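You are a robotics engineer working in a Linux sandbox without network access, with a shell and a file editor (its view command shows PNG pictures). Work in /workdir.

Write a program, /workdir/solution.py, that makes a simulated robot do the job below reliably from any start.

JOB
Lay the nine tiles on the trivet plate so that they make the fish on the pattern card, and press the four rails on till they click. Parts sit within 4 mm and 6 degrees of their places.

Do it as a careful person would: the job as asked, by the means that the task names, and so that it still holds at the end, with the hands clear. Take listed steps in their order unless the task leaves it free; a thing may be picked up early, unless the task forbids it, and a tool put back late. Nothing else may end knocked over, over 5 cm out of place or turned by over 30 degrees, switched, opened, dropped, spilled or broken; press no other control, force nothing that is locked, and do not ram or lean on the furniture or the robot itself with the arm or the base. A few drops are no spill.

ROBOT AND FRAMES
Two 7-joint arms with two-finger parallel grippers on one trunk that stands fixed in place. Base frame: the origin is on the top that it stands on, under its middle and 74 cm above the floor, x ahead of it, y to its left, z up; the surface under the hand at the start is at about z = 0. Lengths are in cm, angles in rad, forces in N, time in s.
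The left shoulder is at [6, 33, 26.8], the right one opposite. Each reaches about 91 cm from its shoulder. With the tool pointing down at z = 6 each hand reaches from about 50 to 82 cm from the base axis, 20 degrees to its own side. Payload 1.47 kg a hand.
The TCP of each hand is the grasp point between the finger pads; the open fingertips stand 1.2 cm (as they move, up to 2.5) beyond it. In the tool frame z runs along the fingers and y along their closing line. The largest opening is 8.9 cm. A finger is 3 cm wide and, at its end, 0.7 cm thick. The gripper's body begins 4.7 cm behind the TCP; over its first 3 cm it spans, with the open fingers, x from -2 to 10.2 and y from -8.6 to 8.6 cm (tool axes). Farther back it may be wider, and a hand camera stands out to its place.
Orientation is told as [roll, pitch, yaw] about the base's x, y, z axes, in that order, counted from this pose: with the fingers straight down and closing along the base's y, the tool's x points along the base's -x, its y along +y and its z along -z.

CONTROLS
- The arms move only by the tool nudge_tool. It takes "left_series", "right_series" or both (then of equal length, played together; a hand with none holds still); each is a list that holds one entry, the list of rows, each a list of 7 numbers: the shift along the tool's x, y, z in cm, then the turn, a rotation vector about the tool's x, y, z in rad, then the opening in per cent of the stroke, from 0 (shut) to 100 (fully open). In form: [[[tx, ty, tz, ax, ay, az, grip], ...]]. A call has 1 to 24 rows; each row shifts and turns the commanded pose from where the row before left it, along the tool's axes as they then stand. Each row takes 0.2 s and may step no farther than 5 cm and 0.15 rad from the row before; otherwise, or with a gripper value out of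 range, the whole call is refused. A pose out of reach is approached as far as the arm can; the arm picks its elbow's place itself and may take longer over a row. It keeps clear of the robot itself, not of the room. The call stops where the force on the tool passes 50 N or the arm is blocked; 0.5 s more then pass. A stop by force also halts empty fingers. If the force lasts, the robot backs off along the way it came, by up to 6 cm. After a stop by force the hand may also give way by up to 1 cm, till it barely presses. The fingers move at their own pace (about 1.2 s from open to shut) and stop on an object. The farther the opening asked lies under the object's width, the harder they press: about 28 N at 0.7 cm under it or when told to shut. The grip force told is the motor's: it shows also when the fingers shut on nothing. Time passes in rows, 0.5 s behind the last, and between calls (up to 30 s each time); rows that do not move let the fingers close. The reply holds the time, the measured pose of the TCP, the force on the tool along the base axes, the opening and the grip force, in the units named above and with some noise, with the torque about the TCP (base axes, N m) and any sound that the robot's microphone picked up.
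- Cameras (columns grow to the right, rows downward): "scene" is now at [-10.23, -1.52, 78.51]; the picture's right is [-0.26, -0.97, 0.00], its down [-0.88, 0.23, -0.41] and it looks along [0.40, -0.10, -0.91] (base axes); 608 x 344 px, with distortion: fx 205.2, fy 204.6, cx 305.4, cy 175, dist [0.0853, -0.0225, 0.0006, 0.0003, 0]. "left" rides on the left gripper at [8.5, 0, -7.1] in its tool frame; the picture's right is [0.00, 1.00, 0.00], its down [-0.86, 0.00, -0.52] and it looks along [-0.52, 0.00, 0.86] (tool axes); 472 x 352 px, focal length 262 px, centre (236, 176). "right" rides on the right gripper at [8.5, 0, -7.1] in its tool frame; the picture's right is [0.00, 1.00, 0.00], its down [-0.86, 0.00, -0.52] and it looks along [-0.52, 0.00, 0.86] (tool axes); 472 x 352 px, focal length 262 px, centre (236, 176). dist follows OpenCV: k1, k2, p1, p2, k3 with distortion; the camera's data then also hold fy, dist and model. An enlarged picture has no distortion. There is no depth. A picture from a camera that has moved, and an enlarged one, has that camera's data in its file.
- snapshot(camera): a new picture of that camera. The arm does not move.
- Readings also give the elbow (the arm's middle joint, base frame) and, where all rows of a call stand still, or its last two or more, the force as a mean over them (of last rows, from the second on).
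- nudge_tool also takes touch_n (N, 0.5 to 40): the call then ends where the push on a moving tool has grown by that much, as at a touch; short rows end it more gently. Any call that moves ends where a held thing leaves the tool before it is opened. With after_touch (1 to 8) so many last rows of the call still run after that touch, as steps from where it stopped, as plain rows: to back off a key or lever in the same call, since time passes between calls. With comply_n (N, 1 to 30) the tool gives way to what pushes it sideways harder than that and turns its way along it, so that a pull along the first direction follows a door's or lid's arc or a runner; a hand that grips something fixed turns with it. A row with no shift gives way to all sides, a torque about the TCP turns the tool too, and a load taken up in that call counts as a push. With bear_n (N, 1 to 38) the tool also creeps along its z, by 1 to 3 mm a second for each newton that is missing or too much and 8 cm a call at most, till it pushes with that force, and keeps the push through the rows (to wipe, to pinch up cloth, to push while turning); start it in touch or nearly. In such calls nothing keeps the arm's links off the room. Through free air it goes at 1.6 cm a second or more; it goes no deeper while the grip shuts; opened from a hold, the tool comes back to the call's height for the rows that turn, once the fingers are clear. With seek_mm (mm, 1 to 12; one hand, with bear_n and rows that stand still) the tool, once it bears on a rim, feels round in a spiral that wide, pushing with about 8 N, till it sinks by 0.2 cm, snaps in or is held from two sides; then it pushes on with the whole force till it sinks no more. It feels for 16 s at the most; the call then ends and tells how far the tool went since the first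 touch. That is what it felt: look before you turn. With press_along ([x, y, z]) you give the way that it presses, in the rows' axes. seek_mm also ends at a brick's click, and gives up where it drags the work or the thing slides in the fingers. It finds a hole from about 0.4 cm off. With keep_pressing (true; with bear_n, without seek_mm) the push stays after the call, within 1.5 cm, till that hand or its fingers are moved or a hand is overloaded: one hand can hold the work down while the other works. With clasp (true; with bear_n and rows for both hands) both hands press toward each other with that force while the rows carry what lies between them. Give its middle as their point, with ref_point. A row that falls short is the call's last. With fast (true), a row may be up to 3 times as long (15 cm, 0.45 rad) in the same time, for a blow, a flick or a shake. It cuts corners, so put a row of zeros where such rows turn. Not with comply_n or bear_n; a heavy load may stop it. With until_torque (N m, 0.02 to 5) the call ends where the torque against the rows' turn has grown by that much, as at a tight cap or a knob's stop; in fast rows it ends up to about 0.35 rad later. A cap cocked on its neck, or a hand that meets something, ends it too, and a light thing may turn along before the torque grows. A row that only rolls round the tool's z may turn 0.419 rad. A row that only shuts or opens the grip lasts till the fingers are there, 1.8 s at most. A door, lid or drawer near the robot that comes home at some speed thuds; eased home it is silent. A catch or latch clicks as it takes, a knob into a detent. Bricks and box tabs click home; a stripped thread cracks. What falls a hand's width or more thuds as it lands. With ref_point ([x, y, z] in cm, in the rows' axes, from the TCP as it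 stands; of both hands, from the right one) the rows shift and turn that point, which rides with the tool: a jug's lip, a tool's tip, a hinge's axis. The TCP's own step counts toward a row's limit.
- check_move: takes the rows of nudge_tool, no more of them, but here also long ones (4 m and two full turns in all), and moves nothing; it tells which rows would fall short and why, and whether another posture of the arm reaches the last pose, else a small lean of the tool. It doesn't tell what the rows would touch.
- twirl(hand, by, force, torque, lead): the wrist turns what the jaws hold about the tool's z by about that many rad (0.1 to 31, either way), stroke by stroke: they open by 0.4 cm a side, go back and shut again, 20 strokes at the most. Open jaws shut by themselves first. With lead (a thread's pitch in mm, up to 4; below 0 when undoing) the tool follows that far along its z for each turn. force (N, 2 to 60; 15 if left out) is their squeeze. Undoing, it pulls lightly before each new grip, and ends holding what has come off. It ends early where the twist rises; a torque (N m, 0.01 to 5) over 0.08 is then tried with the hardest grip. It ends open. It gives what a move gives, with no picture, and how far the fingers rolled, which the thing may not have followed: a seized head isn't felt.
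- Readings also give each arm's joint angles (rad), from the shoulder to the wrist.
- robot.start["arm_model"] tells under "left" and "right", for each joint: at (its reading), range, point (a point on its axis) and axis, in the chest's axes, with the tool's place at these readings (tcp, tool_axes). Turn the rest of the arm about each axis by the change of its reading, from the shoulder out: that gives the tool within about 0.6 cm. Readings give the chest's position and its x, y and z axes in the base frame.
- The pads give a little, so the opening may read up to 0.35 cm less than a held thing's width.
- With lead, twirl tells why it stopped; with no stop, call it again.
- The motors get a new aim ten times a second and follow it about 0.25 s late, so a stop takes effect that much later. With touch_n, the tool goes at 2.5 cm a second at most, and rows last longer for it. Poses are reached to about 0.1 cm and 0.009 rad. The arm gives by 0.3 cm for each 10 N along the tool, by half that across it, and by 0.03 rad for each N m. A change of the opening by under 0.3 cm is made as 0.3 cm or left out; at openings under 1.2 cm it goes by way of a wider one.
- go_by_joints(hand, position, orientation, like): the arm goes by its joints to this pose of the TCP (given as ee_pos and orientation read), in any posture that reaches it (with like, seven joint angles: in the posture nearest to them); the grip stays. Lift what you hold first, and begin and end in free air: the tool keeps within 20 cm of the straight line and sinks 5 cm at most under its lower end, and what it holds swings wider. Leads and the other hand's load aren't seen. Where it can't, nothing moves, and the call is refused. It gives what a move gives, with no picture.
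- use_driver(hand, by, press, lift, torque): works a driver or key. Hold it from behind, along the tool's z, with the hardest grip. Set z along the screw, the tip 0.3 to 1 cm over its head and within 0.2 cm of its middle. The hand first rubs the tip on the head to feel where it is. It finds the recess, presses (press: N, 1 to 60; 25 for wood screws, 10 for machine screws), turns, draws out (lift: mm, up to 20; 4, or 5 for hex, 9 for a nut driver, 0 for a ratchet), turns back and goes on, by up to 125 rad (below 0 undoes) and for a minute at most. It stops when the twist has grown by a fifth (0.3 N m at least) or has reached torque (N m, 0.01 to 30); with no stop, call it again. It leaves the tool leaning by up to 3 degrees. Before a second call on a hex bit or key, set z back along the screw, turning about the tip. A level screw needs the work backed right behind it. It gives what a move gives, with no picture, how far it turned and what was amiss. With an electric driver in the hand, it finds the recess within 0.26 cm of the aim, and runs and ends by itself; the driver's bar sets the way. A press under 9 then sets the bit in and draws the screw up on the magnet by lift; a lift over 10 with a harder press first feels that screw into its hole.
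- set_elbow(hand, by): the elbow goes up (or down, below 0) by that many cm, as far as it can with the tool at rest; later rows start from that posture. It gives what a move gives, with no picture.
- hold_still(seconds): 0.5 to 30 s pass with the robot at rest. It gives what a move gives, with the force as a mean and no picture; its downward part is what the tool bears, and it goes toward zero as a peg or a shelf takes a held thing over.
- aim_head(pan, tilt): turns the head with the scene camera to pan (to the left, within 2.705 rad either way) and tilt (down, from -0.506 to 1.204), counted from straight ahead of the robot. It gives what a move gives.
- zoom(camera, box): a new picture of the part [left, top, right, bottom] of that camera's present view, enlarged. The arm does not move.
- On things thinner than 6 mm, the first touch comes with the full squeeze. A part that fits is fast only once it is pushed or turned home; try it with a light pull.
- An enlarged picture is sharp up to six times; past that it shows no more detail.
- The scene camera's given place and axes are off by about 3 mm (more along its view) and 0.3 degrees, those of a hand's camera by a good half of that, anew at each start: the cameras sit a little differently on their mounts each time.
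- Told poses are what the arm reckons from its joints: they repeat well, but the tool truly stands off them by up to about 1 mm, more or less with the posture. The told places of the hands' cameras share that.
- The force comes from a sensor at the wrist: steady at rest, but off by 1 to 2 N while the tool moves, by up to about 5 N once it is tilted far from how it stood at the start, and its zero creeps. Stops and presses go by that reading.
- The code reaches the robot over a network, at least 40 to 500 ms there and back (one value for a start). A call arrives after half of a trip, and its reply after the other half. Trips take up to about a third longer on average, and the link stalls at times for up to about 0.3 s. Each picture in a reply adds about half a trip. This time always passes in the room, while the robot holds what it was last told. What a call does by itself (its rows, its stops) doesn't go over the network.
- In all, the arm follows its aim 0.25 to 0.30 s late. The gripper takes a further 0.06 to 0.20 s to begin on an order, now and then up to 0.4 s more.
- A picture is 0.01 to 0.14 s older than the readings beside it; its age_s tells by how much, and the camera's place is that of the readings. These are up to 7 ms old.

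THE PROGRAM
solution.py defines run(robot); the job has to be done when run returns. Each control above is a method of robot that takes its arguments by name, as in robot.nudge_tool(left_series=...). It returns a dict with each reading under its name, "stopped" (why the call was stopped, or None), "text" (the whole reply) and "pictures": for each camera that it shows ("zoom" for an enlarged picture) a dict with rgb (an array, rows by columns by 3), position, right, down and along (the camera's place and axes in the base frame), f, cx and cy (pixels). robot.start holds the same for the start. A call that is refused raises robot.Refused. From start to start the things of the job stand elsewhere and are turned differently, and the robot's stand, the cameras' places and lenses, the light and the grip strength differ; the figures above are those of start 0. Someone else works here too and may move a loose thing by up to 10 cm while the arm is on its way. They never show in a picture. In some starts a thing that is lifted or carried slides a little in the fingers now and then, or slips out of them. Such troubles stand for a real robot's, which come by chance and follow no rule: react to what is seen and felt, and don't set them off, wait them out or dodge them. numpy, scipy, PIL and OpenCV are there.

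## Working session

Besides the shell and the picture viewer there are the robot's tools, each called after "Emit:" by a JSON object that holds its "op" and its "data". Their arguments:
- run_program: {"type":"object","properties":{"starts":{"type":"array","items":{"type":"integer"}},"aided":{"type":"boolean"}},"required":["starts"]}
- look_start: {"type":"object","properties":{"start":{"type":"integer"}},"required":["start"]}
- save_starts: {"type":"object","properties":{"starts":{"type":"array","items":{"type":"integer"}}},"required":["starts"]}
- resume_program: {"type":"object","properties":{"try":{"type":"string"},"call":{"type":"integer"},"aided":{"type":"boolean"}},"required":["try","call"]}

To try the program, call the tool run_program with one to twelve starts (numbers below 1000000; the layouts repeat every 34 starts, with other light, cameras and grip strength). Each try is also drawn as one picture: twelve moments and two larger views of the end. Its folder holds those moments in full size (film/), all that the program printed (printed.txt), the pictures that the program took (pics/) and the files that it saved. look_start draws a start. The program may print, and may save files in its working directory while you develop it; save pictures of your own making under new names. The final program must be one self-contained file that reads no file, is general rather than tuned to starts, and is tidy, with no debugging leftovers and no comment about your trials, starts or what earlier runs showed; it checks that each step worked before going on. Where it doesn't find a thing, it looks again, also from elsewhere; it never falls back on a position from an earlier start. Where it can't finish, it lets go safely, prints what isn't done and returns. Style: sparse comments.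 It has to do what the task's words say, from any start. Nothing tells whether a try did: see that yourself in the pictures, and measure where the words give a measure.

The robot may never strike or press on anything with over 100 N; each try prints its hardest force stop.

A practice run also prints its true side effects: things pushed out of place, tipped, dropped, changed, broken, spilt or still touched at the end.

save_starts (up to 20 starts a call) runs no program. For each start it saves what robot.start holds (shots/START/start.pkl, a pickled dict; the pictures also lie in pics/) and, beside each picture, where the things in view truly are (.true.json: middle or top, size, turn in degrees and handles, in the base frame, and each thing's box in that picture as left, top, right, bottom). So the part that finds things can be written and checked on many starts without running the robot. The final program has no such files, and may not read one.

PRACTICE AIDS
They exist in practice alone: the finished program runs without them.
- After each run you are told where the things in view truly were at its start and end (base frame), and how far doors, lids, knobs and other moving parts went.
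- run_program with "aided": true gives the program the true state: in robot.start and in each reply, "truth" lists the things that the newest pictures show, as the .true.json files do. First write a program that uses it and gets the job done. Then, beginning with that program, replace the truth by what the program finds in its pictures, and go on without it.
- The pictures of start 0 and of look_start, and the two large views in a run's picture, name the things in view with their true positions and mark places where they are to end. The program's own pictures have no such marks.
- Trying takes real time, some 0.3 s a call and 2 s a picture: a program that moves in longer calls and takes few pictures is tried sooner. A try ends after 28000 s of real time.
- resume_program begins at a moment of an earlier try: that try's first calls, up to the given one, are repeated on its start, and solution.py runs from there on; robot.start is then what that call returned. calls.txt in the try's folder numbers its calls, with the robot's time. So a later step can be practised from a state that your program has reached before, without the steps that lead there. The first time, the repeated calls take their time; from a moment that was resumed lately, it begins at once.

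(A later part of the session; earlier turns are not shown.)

Emit:
{"op": "run_program", "data": {"starts": [111,112,113,114,115,116,117,118,119,120,121,122]}}

```text
start 111: the program ran to its end; ended at 820 s after 478 calls; force stops 0; side effects: none; picture: runs/034_start111/film.png
truly, at the start (base frame, cm): trivet plate middle [41.5, -15.1, 1.0], turned -53.0 degrees; sgraffito tile middle [42.4, -51.8, 0.6], turned 33.0 degrees; sgraffito tile middle [11.0, -4.9, 0.6], turned 177.0 degrees; sgraffito tile middle [25.1, -5.9, 0.6], turned -62.0 degrees; sgraffito tile middle [54.5, -40.9, 0.6], turned 174.0 degrees; sgraffito tile middle [21.4, -20.0, 0.6], turned -48.0 degrees; sgraffito tile middle [59.6, -21.5, 0.6], turned 11.0 degrees; sgraffito tile middle [33.5, -38.5, 0.6], turned -12.0 degrees; sgraffito tile middle [9.5, 7.6, 0.6], turned 112.0 degrees; sgraffito tile middle [22.7, -34.9, 0.6], turned 117.0 degrees; long rail middle [23.5, 7.4, 0.6], turned -46.0 degrees; short rail middle [27.6, 12.4, 0.6], turned -124.0 degrees; long rail middle [49.0, -34.7, 0.6], turned -126.0 degrees; short rail middle [63.7, -38.5, 0.6], turned 37.0 degrees; pattern card middle [63.1, -2.5, 13.3], turned -44.0 degrees
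truly, at the end (base frame, cm): trivet plate middle [41.5, -15.1, 1.0], turned -53.0 degrees; sgraffito tile middle [41.1, -9.0, 1.5], turned -53.0 degrees; sgraffito tile middle [44.1, -13.0, 1.5], turned -53.0 degrees; sgraffito tile middle [47.1, -17.0, 1.5], turned -53.0 degrees; sgraffito tile middle [37.1, -12.0, 1.5], turned -53.0 degrees; sgraffito tile middle [40.0, -16.1, 1.5], turned -53.0 degrees; sgraffito tile middle [43.0, -20.0, 1.5], turned -53.0 degrees; sgraffito tile middle [33.1, -15.0, 1.5], turned -53.0 degrees; sgraffito tile middle [36.1, -19.1, 1.5], turned -53.0 degrees; sgraffito tile middle [39.1, -23.1, 1.5], turned -53.0 degrees; long rail middle [48.8, -9.5, 2.0], turned -53.0 degrees; short rail middle [34.8, -9.2, 1.5], turned -53.0 degrees; long rail middle [33.1, -21.4, 1.5], turned -53.0 degrees; short rail middle [45.4, -23.1, 1.5], turned -53.0 degrees
The fish is laid and the four rails are pressed on.

start 112: the program ran to its end; ended at 1063 s after 512 calls; force stops 0; side effects: none; picture: runs/034_start112/film.png
truly, at the start (base frame, cm): trivet plate middle [35.8, -20.0, 1.0], turned -90.0 degrees; sgraffito tile middle [29.4, 4.4, 0.6], turned 115.0 degrees; sgraffito tile middle [28.3, 17.9, 0.6], turned 44.0 degrees; sgraffito tile middle [35.1, -42.7, 0.6], turned 28.0 degrees; sgraffito tile middle [25.1, -4.7, 0.6], turned 98.0 degrees; sgraffito tile middle [34.3, -59.4, 0.6], turned 34.0 degrees; sgraffito tile middle [17.0, -23.7, 0.6], turned -172.0 degrees; sgraffito tile middle [9.6, 2.2, 0.6], turned 28.0 degrees; sgraffito tile middle [16.6, -9.2, 0.6], turned 58.0 degrees; long rail middle [38.8, 16.0, 0.6], turned -96.0 degrees; short rail middle [57.6, 5.7, 0.6], turned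 -72.0 degrees; long rail middle [35.0, -34.1, 0.6], turned -10.0 degrees; short rail middle [43.4, -47.1, 0.6], turned -18.0 degrees; pattern card middle [64.5, -24.1, 13.3], turned -85.0 degrees
truly, at the end (base frame, cm): trivet plate middle [35.8, -20.0, 1.0], turned -90.0 degrees; sgraffito tile middle [22.7, -44.0, 0.6], turned 115.0 degrees; sgraffito tile middle [39.1, -19.9, 1.5], turned -90.0 degrees; sgraffito tile middle [39.0, -25.0, 1.5], turned -91.0 degrees; sgraffito tile middle [35.1, -42.7, 0.6], turned 28.0 degrees; sgraffito tile middle [34.0, -20.1, 1.5], turned -90.0 degrees; sgraffito tile middle [34.3, -59.4, 0.6], turned 34.0 degrees; sgraffito tile middle [29.0, -14.9, 1.5], turned -90.0 degrees; sgraffito tile middle [29.0, -19.9, 1.5], turned -90.0 degrees; sgraffito tile middle [29.1, -25.1, 1.5], turned -88.0 degrees; long rail middle [38.8, 16.0, 0.6], turned -96.0 degrees; short rail middle [57.6, 5.7, 0.6], turned -72.0 degrees; long rail middle [35.0, -34.1, 0.6], turned -10.0 degrees; short rail middle [43.4, -47.1, 0.6], turned -18.0 degrees
Setback: no way was found to bring tile 5 to its place.
Setback: no way was found to bring tile 5 to its place.
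Setback: no way was found to bring tile 5 to its place.
Setback: no way was found to bring tile 5 to its place.
Setback: no way was found to bring tile 5 to its place.
Setback: no way was found to bring tile 2 to its place.
Setback: no way was found to bring tile 2 to its place.
Setback: no way was found to bring tile 2 to its place.
Setback: no way was found to bring tile 2 to its place.
Setback: no way was found to bring tile 4 to its place.
Setback: no way was found to bring tile 4 to its place.
Setback: no way was found to bring tile 4 to its place.
Setback: no way was found to bring tile 4 to its place.
Setback: no way was found to bring tile 4 to its place.
Setback: no way was found to bring tile 4 to its place.
Setback: no way was found to bring tile 4 to its place.
Setback: no way was found to bring tile 4 to its place.
Setback: no way was found to bring tile 6 to its place.
Setback: no way was found to bring tile 6 to its place.
Setback: no way was found to bring tile 6 to its place.
Setback: no way was found to bring tile 6 to its place.
Setback: no way was found to bring tile 6 to its place.
Setback: no way was found to bring tile 8 to its place.
Setback: no way was found to bring tile 1 to its place.
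Setback: no way was found to bring tile 3 to its place.
Setback: no way was found to bring tile 6 to its place.
Setback: no way was found to bring tile 6 to its place.
Setback: no way was found to bring tile 6 to its place.
Setback: tile 8 came down on something.
Setback: tile 8 came down on something.
Setback: tile 8 came down on something.
Setback: tile 8 came down on something.
Setback: no way was found to bring tile 1 to its place.
Setback: no way was found to bring tile 1 to its place.
Setback: no way was found to bring tile 1 to its place.
Setback: no way was found to bring tile 1 to its place.
Setback: no way was found to bring tile 1 to its place.
Setback: no way was found to bring tile 1 to its place.
Setback: no way was found to bring tile 1 to its place.
Setback: no way was found to bring tile 3 to its place.
Setback: no way was found to bring tile 3 to its place.
Not done: tile 1 is not laid; tile 4 is not laid; tile 6 is not laid; 4 of the rails are not pressed on.

start 113: the program ran to its end; ended at 715 s after 372 calls; force stops 0; side effects: none; picture: runs/034_start113/film.png
truly, at the start (base frame, cm): trivet plate middle [29.5, -11.9, 1.0], turned 2.0 degrees; sgraffito tile middle [35.2, -50.6, 0.6], turned -17.0 degrees; sgraffito tile middle [23.2, 20.4, 0.6], turned 115.0 degrees; sgraffito tile middle [34.7, 24.8, 0.6], turned -41.0 degrees; sgraffito tile middle [30.0, -40.8, 0.6], turned 88.0 degrees; sgraffito tile middle [34.6, 9.7, 0.6], turned -70.0 degrees; sgraffito tile middle [45.0, -19.5, 0.6], turned -154.0 degrees; sgraffito tile middle [10.5, -19.5, 0.6], turned -114.0 degrees; sgraffito tile middle [11.5, -1.7, 0.6], turned 46.0 degrees; sgraffito tile middle [34.6, 33.4, 0.6], turned -137.0 degrees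; long rail middle [46.2, 5.5, 0.6], turned -88.0 degrees; short rail middle [54.5, 22.0, 0.6], turned 24.0 degrees; long rail middle [44.1, -37.6, 0.6], turned -82.0 degrees; short rail middle [55.8, -42.2, 0.6], turned 50.0 degrees; pattern card middle [61.6, -9.7, 13.3], turned -90.0 degrees
truly, at the end (base frame, cm): trivet plate middle [29.5, -11.9, 1.0], turned 2.0 degrees; sgraffito tile middle [24.4, -8.8, 1.5], turned 2.0 degrees; sgraffito tile middle [29.4, -8.7, 1.5], turned 2.0 degrees; sgraffito tile middle [34.4, -8.5, 1.5], turned 2.0 degrees; sgraffito tile middle [24.6, -13.8, 1.5], turned 2.0 degrees; sgraffito tile middle [29.6, -13.7, 1.5], turned 2.0 degrees; sgraffito tile middle [34.7, -13.5, 1.5], turned 2.0 degrees; sgraffito tile middle [24.8, -18.9, 1.5], turned 3.0 degrees; sgraffito tile middle [29.8, -18.7, 1.5], turned 2.0 degrees; sgraffito tile middle [34.8, -18.5, 1.5], turned 2.0 degrees; long rail middle [29.3, -5.0, 1.5], turned 2.0 degrees; short rail middle [38.3, -13.4, 1.5], turned 2.0 degrees; long rail middle [29.9, -22.4, 1.5], turned 2.0 degrees; short rail middle [20.9, -14.0, 1.5], turned -178.0 degrees
Setback: tile 5 is not in the fingers.
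Setback: tile 7 is not in the fingers.
The fish is laid and the four rails are pressed on.

start 114: the program ran to its end; ended at 760 s after 398 calls; force stops 0; side effects: none; picture: runs/034_start114/film.png
truly, at the start (base frame, cm): trivet plate middle [36.0, 17.9, 1.0], turned 51.0 degrees; sgraffito tile middle [22.2, 34.2, 0.6], turned -102.0 degrees; sgraffito tile middle [66.6, 29.5, 0.6], turned -170.0 degrees; sgraffito tile middle [30.1, 54.1, 0.6], turned -94.0 degrees; sgraffito tile middle [-3.3, 23.5, 0.6], turned 113.0 degrees; sgraffito tile middle [44.4, 41.5, 0.6], turned -49.0 degrees; sgraffito tile middle [24.9, -15.6, 0.6], turned -6.0 degrees; sgraffito tile middle [17.9, 9.6, 0.6], turned -179.0 degrees; sgraffito tile middle [41.5, 50.5, 0.6], turned 65.0 degrees; long rail middle [52.7, 33.0, 0.6], turned -166.0 degrees; short rail middle [65.2, 43.7, 0.6], turned -130.0 degrees; long rail middle [19.4, -0.3, 0.6], turned -123.0 degrees; short rail middle [18.6, -9.6, 0.6], turned 136.0 degrees; pattern card middle [54.4, -2.3, 13.3], turned -136.0 degrees
truly, at the end (base frame, cm): trivet plate middle [36.0, 17.9, 1.0], turned 51.0 degrees; sgraffito tile middle [30.3, 16.0, 1.5], turned 51.0 degrees; sgraffito tile middle [33.5, 20.1, 1.5], turned 51.0 degrees; sgraffito tile middle [36.8, 23.9, 1.5], turned 51.0 degrees; sgraffito tile middle [34.2, 12.8, 1.5], turned 51.0 degrees; sgraffito tile middle [37.5, 16.6, 1.5], turned 51.0 degrees; sgraffito tile middle [40.7, 20.6, 1.5], turned 52.0 degrees; sgraffito tile middle [38.2, 9.6, 1.5], turned 50.0 degrees; sgraffito tile middle [41.5, 13.5, 1.5], turned 51.0 degrees; sgraffito tile middle [44.6, 17.5, 1.5], turned 52.0 degrees; long rail middle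 [44.2, 11.3, 1.5], turned -129.0 degrees; short rail middle [42.9, 23.6, 1.5], turned -129.0 degrees; long rail middle [30.6, 22.3, 1.5], turned -129.0 degrees; short rail middle [31.9, 10.0, 1.5], turned -129.0 degrees
Setback: tile 3 is not in the fingers.
The fish is laid and the four rails are pressed on.

start 115: the program ran to its end; ended at 836 s after 425 calls; force stops 0; side effects: none; picture: runs/034_start115/film.png
truly, at the start (base frame, cm): trivet plate middle [39.8, -15.9, 1.0], turned -93.0 degrees; sgraffito tile middle [13.9, -19.7, 0.6], turned -136.0 degrees; sgraffito tile middle [36.8, 29.8, 0.6], turned 133.0 degrees; sgraffito tile middle [16.8, 16.0, 0.6], turned 105.0 degrees; sgraffito tile middle [34.1, -41.8, 0.6], turned 104.0 degrees; sgraffito tile middle [16.6, -11.3, 0.6], turned -66.0 degrees; sgraffito tile middle [27.0, -34.4, 0.6], turned -93.0 degrees; sgraffito tile middle [54.2, -45.3, 0.6], turned -7.0 degrees; sgraffito tile middle [33.1, 17.4, 0.6], turned 162.0 degrees; sgraffito tile middle [18.3, 6.0, 0.6], turned -149.0 degrees; long rail middle [40.5, 7.3, 0.6], turned -90.0 degrees; short rail middle [47.2, 17.5, 0.6], turned 161.0 degrees; long rail middle [42.4, -39.6, 0.6], turned -88.0 degrees; short rail middle [48.3, -37.6, 0.6], turned 3.0 degrees; pattern card middle [65.9, -14.9, 13.3], turned -91.0 degrees
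truly, at the end (base frame, cm): trivet plate middle [39.8, -15.9, 1.0], turned -93.0 degrees; sgraffito tile middle [43.2, -11.0, 1.5], turned -93.0 degrees; sgraffito tile middle [42.9, -16.0, 1.5], turned -93.0 degrees; sgraffito tile middle [42.8, -21.0, 1.5], turned -93.0 degrees; sgraffito tile middle [38.2, -10.7, 1.5], turned -93.0 degrees; sgraffito tile middle [37.9, -15.7, 1.5], turned -93.0 degrees; sgraffito tile middle [37.8, -20.8, 1.5], turned -92.0 degrees; sgraffito tile middle [33.2, -10.6, 1.5], turned -93.0 degrees; sgraffito tile middle [32.9, -15.6, 1.5], turned -93.0 degrees; sgraffito tile middle [32.7, -20.6, 1.5], turned -92.0 degrees; long rail middle [29.2, -15.4, 1.5], turned -93.0 degrees; short rail middle [38.4, -7.0, 1.5], turned 87.0 degrees; long rail middle [46.7, -16.2, 1.5], turned -93.0 degrees; short rail middle [37.6, -24.5, 1.5], turned 88.0 degrees
Setback: tile 1 is not in the fingers.
Setback: tile 7 is not in the fingers.
The fish is laid and the four rails are pressed on.

start 116: the program ran to its end; ended at 744 s after 456 calls; force stops 0; side effects: none; picture: runs/034_start116/film.png
truly, at the start (base frame, cm): trivet plate middle [42.8, 15.6, 1.0], turned 45.0 degrees; sgraffito tile middle [25.0, 10.9, 0.6], turned 91.0 degrees; sgraffito tile middle [41.6, 39.6, 0.6], turned 38.0 degrees; sgraffito tile middle [52.5, 40.5, 0.6], turned -33.0 degrees; sgraffito tile middle [19.6, 3.4, 0.6], turned -34.0 degrees; sgraffito tile middle [41.7, 59.9, 0.6], turned -86.0 degrees; sgraffito tile middle [29.3, 33.4, 0.6], turned 72.0 degrees; sgraffito tile middle [15.2, 21.9, 0.6], turned -46.0 degrees; sgraffito tile middle [55.0, 56.4, 0.6], turned -139.0 degrees; sgraffito tile middle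 [55.2, 28.2, 0.6], turned 94.0 degrees; long rail middle [65.5, 49.0, 0.6], turned -144.0 degrees; short rail middle [74.1, 26.8, 0.6], turned -174.0 degrees; long rail middle [22.1, -3.1, 0.6], turned -134.0 degrees; short rail middle [24.8, -11.6, 0.6], turned -22.0 degrees; pattern card middle [57.5, -5.1, 13.3], turned -132.0 degrees
truly, at the end (base frame, cm): trivet plate middle [42.8, 15.6, 1.0], turned 45.0 degrees; sgraffito tile middle [37.1, 14.2, 1.5], turned 45.0 degrees; sgraffito tile middle [40.5, 17.9, 1.5], turned 44.0 degrees; sgraffito tile middle [44.3, 21.3, 1.5], turned 44.0 degrees; sgraffito tile middle [40.7, 10.6, 1.5], turned 44.0 degrees; sgraffito tile middle [44.3, 14.2, 1.5], turned 44.0 degrees; sgraffito tile middle [47.8, 17.8, 1.5], turned 44.0 degrees; sgraffito tile middle [44.1, 7.0, 1.5], turned 44.0 degrees; sgraffito tile middle [47.7, 10.6, 1.5], turned 44.0 degrees; sgraffito tile middle [51.3, 14.2, 1.5], turned 44.0 degrees; long rail middle [38.0, 20.5, 1.5], turned -135.0 degrees; short rail middle [50.3, 20.4, 1.5], turned 45.0 degrees; long rail middle [50.2, 8.0, 1.5], turned -135.0 degrees; short rail middle [37.9, 8.1, 1.5], turned 44.0 degrees
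Setback: a short rail is not in the fingers.
The fish is laid and the four rails are pressed on.

start 117: the program ran to its end; ended at 687 s after 406 calls; force stops 0; side effects: none; picture: runs/034_start117/film.png
truly, at the start (base frame, cm): trivet plate middle [35.8, -27.7, 1.0], turned -97.0 degrees; sgraffito tile middle [54.2, -51.6, 0.6], turned -63.0 degrees; sgraffito tile middle [15.7, -23.4, 0.6], turned -128.0 degrees; sgraffito tile middle [22.3, 18.9, 0.6], turned -116.0 degrees; sgraffito tile middle [48.0, 12.8, 0.6], turned 161.0 degrees; sgraffito tile middle [32.0, -49.2, 0.6], turned -118.0 degrees; sgraffito tile middle [40.6, -48.2, 0.6], turned 53.0 degrees; sgraffito tile middle [31.0, 5.8, 0.6], turned -95.0 degrees; sgraffito tile middle [30.4, -3.6, 0.6], turned 111.0 degrees; long rail middle [37.7, -3.3, 0.6], turned -96.0 degrees; short rail middle [54.0, 5.6, 0.6], turned -81.0 degrees; long rail middle [28.3, -63.1, 0.6], turned 159.0 degrees; short rail middle [47.5, -49.0, 0.6], turned 0.0 degrees; pattern card middle [64.9, -25.0, 13.3], turned -90.0 degrees
truly, at the end (base frame, cm): trivet plate middle [35.8, -27.7, 1.0], turned -97.0 degrees; sgraffito tile middle [39.5, -23.0, 1.5], turned -97.0 degrees; sgraffito tile middle [38.9, -28.0, 1.5], turned -97.0 degrees; sgraffito tile middle [38.3, -33.1, 1.5], turned -97.0 degrees; sgraffito tile middle [34.5, -22.3, 1.5], turned -97.0 degrees; sgraffito tile middle [33.9, -27.3, 1.5], turned -97.0 degrees; sgraffito tile middle [33.3, -32.3, 1.5], turned -97.0 degrees; sgraffito tile middle [29.6, -21.8, 1.5], turned -97.0 degrees; sgraffito tile middle [28.9, -26.8, 1.5], turned -97.0 degrees; sgraffito tile middle [28.3, -31.8, 1.5], turned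 -97.0 degrees; long rail middle [25.3, -26.4, 1.5], turned -97.0 degrees; short rail middle [35.1, -18.8, 1.5], turned 83.0 degrees; long rail middle [42.7, -28.5, 1.5], turned -97.0 degrees; short rail middle [32.9, -36.1, 1.5], turned 83.0 degrees
The fish is laid and the four rails are pressed on.

start 118: the program ran to its end; ended at 754 s after 466 calls; force stops 0; side effects: none; picture: runs/034_start118/film.png
truly, at the start (base frame, cm): trivet plate middle [38.9, 24.0, 1.0], turned -93.0 degrees; sgraffito tile middle [28.6, -15.1, 0.6], turned 89.0 degrees; sgraffito tile middle [16.7, 23.8, 0.6], turned -125.0 degrees; sgraffito tile middle [56.1, -9.7, 0.6], turned -23.0 degrees; sgraffito tile middle [21.3, 31.7, 0.6], turned 101.0 degrees; sgraffito tile middle [30.3, -2.9, 0.6], turned -108.0 degrees; sgraffito tile middle [18.1, 3.9, 0.6], turned -38.0 degrees; sgraffito tile middle [32.2, 49.1, 0.6], turned -84.0 degrees; long rail middle [39.2, 49.0, 0.6], turned 82.0 degrees; short rail middle [48.0, 48.0, 0.6], turned 155.0 degrees; long rail middle [40.2, -9.9, 0.6], turned -72.0 degrees; short rail middle [49.6, -0.4, 0.6], turned 3.0 degrees; pattern card middle [65.3, 17.3, 13.3], turned -89.0 degrees
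truly, at the end (base frame, cm): trivet plate middle [38.9, 24.0, 1.0], turned -93.0 degrees; sgraffito tile middle [42.5, 28.9, 1.5], turned -93.0 degrees; sgraffito tile middle [42.2, 23.9, 1.5], turned -93.0 degrees; sgraffito tile middle [41.9, 18.8, 1.5], turned -93.0 degrees; sgraffito tile middle [37.5, 29.1, 1.5], turned -93.0 degrees; sgraffito tile middle [37.2, 24.1, 1.5], turned -93.0 degrees; sgraffito tile middle [36.9, 19.1, 1.5], turned -93.0 degrees; sgraffito tile middle [32.4, 29.4, 1.5], turned -93.0 degrees; sgraffito tile middle [32.2, 24.4, 1.5], turned -93.0 degrees; sgraffito tile middle [31.9, 19.4, 1.5], turned -93.0 degrees; long rail middle [28.4, 24.6, 1.5], turned 87.0 degrees; short rail middle [37.6, 32.8, 1.5], turned 87.0 degrees; long rail middle [45.9, 23.6, 1.5], turned -93.0 degrees; short rail middle [36.7, 15.4, 1.5], turned 87.0 degrees
Setback: tile 4 is not in the fingers.
Setback: a short rail does not go onto its pins.
The fish is laid and the four rails are pressed on.

start 119: the program ran to its end; ended at 790 s after 382 calls; force stops 0; side effects: none; picture: runs/034_start119/film.png
truly, at the start (base frame, cm): trivet plate middle [30.5, -9.2, 1.0], turned -137.0 degrees; sgraffito tile middle [15.9, -20.7, 0.6], turned 38.0 degrees; sgraffito tile middle [12.6, 3.4, 0.6], turned -109.0 degrees; sgraffito tile middle [25.4, -26.2, 0.6], turned -105.0 degrees; sgraffito tile middle [45.8, -29.4, 0.6], turned -73.0 degrees; sgraffito tile middle [2.2, -18.8, 0.6], turned 66.0 degrees; sgraffito tile middle [59.2, -35.2, 0.6], turned 124.0 degrees; sgraffito tile middle [48.3, -41.3, 0.6], turned -118.0 degrees; sgraffito tile middle [-4.6, 11.8, 0.6], turned -156.0 degrees; sgraffito tile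 middle [35.8, 7.5, 0.6], turned 32.0 degrees; long rail middle [18.2, 12.5, 0.6], turned -45.0 degrees; short rail middle [29.9, 25.6, 0.6], turned 111.0 degrees; long rail middle [34.8, -41.0, 0.6], turned -53.0 degrees; short rail middle [56.7, -20.2, 0.6], turned -139.0 degrees; pattern card middle [55.5, 10.5, 13.3], turned -45.0 degrees
truly, at the end (base frame, cm): trivet plate middle [30.5, -9.2, 1.0], turned -137.0 degrees; sgraffito tile middle [36.4, -8.1, 1.5], turned -137.0 degrees; sgraffito tile middle [32.8, -11.6, 1.5], turned -136.0 degrees; sgraffito tile middle [29.2, -15.0, 1.5], turned -136.0 degrees; sgraffito tile middle [33.0, -4.5, 1.5], turned -137.0 degrees; sgraffito tile middle [29.3, -8.0, 1.5], turned -136.0 degrees; sgraffito tile middle [25.7, -11.4, 1.5], turned -136.0 degrees; sgraffito tile middle [29.5, -0.9, 1.5], turned -136.0 degrees; sgraffito tile middle [25.9, -4.3, 1.5], turned -136.0 degrees; sgraffito tile middle [22.2, -7.8, 1.5], turned -136.0 degrees; long rail middle [23.3, -1.6, 1.5], turned 44.0 degrees; short rail middle [22.9, -13.9, 1.5], turned -137.0 degrees; long rail middle [35.3, -14.3, 1.5], turned 44.0 degrees; short rail middle [35.6, -1.9, 1.5], turned -137.0 degrees
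Setback: tile 9 is not in the fingers.
The fish is laid and the four rails are pressed on.

start 120: the program ran to its end; ended at 701 s after 360 calls; force stops 0; side effects: none; picture: runs/034_start120/film.png
truly, at the start (base frame, cm): trivet plate middle [42.4, 16.3, 1.0], turned -133.0 degrees; sgraffito tile middle [26.2, 28.9, 0.6], turned 50.0 degrees; sgraffito tile middle [51.3, 42.6, 0.6], turned 96.0 degrees; sgraffito tile middle [74.4, 51.8, 0.6], turned 152.0 degrees; sgraffito tile middle [23.0, -2.9, 0.6], turned -130.0 degrees; sgraffito tile middle [46.3, 61.2, 0.6], turned -66.0 degrees; sgraffito tile middle [40.7, 38.0, 0.6], turned -131.0 degrees; sgraffito tile middle [15.0, 23.3, 0.6], turned 146.0 degrees; sgraffito tile middle [55.7, 53.7, 0.6], turned -43.0 degrees; sgraffito tile middle [53.4, 33.1, 0.6], turned 129.0 degrees; long rail middle [66.7, 36.5, 0.6], turned -136.0 degrees; short rail middle [73.8, 28.6, 0.6], turned -106.0 degrees; long rail middle [27.1, 4.3, 0.6], turned 147.0 degrees; short rail middle [32.1, -17.7, 0.6], turned 11.0 degrees; pattern card middle [60.0, -3.4, 13.3], turned -135.0 degrees
truly, at the end (base frame, cm): trivet plate middle [42.4, 16.3, 1.0], turned -133.0 degrees; sgraffito tile middle [48.1, 17.7, 1.5], turned -133.0 degrees; sgraffito tile middle [44.6, 14.2, 1.5], turned -133.0 degrees; sgraffito tile middle [41.3, 10.4, 1.5], turned -133.0 degrees; sgraffito tile middle [44.5, 21.2, 1.5], turned -134.0 degrees; sgraffito tile middle [41.0, 17.6, 1.5], turned -133.0 degrees; sgraffito tile middle [37.7, 13.8, 1.5], turned -133.0 degrees; sgraffito tile middle [40.9, 24.7, 1.5], turned -134.0 degrees; sgraffito tile middle [37.4, 21.1, 1.5], turned -133.0 degrees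; sgraffito tile middle [34.0, 17.4, 1.5], turned -132.0 degrees; long rail middle [47.5, 11.6, 1.5], turned -133.0 degrees; short rail middle [47.1, 23.9, 1.5], turned -133.0 degrees; long rail middle [34.7, 23.5, 1.5], turned -133.0 degrees; short rail middle [35.1, 11.2, 1.5], turned 47.0 degrees
The fish is laid and the four rails are pressed on.

start 121: the program ran to its end; ended at 762 s after 440 calls; force stops 0; side effects: none; picture: runs/034_start121/film.png
truly, at the start (base frame, cm): trivet plate middle [40.4, -20.1, 1.0], turned 100.0 degrees; sgraffito tile middle [29.2, -41.5, 0.6], turned -152.0 degrees; sgraffito tile middle [19.1, -6.3, 0.6], turned -157.0 degrees; sgraffito tile middle [39.0, 20.6, 0.6], turned 83.0 degrees; sgraffito tile middle [32.9, -55.4, 0.6], turned 7.0 degrees; sgraffito tile middle [21.9, 7.9, 0.6], turned 19.0 degrees; sgraffito tile middle [17.6, -29.1, 0.6], turned -155.0 degrees; sgraffito tile middle [12.7, 19.7, 0.6], turned 154.0 degrees; sgraffito tile middle [48.0, -0.6, 0.6], turned -30.0 degrees; long rail middle [34.5, 2.5, 0.6], turned -65.0 degrees; short rail middle [56.9, 9.5, 0.6], turned 106.0 degrees; long rail middle [40.1, -43.2, 0.6], turned -90.0 degrees; short rail middle [53.0, -49.0, 0.6], turned 97.0 degrees; pattern card middle [64.9, -20.0, 13.3], turned -90.0 degrees
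truly, at the end (base frame, cm): trivet plate middle [40.4, -20.1, 1.0], turned 100.0 degrees; sgraffito tile middle [38.1, -25.6, 1.5], turned 99.0 degrees; sgraffito tile middle [37.4, -20.6, 1.5], turned 100.0 degrees; sgraffito tile middle [36.5, -15.7, 1.5], turned 100.0 degrees; sgraffito tile middle [43.1, -24.9, 1.5], turned 100.0 degrees; sgraffito tile middle [42.4, -20.0, 1.5], turned 100.0 degrees; sgraffito tile middle [41.5, -15.0, 1.5], turned 100.0 degrees; sgraffito tile middle [48.1, -23.8, 1.5], turned 99.0 degrees; sgraffito tile middle [47.2, -18.9, 1.5], turned 100.0 degrees; sgraffito tile middle [46.4, -13.9, 1.5], turned 100.0 degrees; long rail middle [50.8, -18.3, 1.5], turned -80.0 degrees; short rail middle [40.7, -11.2, 1.5], turned -80.0 degrees; long rail middle [33.6, -21.3, 1.5], turned -80.0 degrees; short rail middle [43.7, -28.4, 1.5], turned 100.0 degrees
The fish is laid and the four rails are pressed on.

start 122: the program ran to its end; ended at 945 s after 472 calls; force stops 0; side effects: none; picture: runs/034_start122/film.png
truly, at the start (base frame, cm): trivet plate middle [37.2, -18.0, 1.0], turned -49.0 degrees; sgraffito tile middle [30.5, -40.9, 0.6], turned -101.0 degrees; sgraffito tile middle [26.5, -2.1, 0.6], turned 114.0 degrees; sgraffito tile middle [15.1, -5.9, 0.6], turned -119.0 degrees; sgraffito tile middle [75.3, -21.8, 0.6], turned 5.0 degrees; sgraffito tile middle [4.6, -9.8, 0.6], turned 133.0 degrees; sgraffito tile middle [53.1, -54.4, 0.6], turned 9.0 degrees; sgraffito tile middle [50.1, -27.6, 0.6], turned -159.0 degrees; sgraffito tile middle [5.9, 11.1, 0.6], turned 142.0 degrees; sgraffito tile middle [19.0, 9.0, 0.6], turned -6.0 degrees; long rail middle [17.4, -28.2,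 0.6], turned -63.0 degrees; short rail middle [35.7, 8.0, 0.6], turned -143.0 degrees; long rail middle [54.2, -43.7, 0.6], turned -33.0 degrees; short rail middle [66.5, -28.7, 0.6], turned 17.0 degrees; pattern card middle [59.9, 5.1, 13.3], turned -44.0 degrees
truly, at the end (base frame, cm): trivet plate middle [37.2, -18.0, 1.0], turned -49.0 degrees; sgraffito tile middle [36.3, -12.0, 1.5], turned -49.0 degrees; sgraffito tile middle [39.5, -15.9, 1.5], turned -49.0 degrees; sgraffito tile middle [42.9, -19.6, 1.5], turned -49.0 degrees; sgraffito tile middle [32.6, -15.5, 1.5], turned -49.0 degrees; sgraffito tile middle [35.9, -19.3, 1.5], turned -49.0 degrees; sgraffito tile middle [39.3, -23.0, 1.5], turned -49.0 degrees; sgraffito tile middle [28.7, -18.7, 1.5], turned -49.0 degrees; sgraffito tile middle [32.1, -22.6, 1.5], turned -49.0 degrees; sgraffito tile middle [35.5, -26.3, 1.5], turned -49.0 degrees; long rail middle [29.3, -24.9, 1.5], turned -49.0 degrees; short rail middle [30.1, -12.6, 1.5], turned -49.0 degrees; long rail middle [42.4, -13.4, 1.5], turned -49.0 degrees; short rail middle [41.6, -25.8, 1.5], turned -49.0 degrees
Setback: the fingers did not get down round tile 5.
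Setback: tile 5 is not where it was seen.
Setback: tile 4 is not in the fingers.
Setback: tile 1 is not in the fingers.
Setback: tile 7 is not in the fingers.
Setback: tile 9 is not in the fingers.
The fish is laid and the four rails are pressed on.
```

```bash
cd /workdir && ls && ls runs | tail -15 && wc -l src/*.py
```

```text
dev
pics
runs
shots
solution.py
src
start0
tmp
033_start84
033_start86
033_start92
034_start111
034_start112
034_start113
034_start114
034_start115
034_start116
034_start117
034_start118
034_start119
034_start120
034_start121
034_start122
   268 src/10_motion.py
   547 src/20_vision.py
   212 src/30_rig.py
   176 src/40_plan.py
   415 src/50_bench.py
   496 src/60_job.py
  2114 total
```

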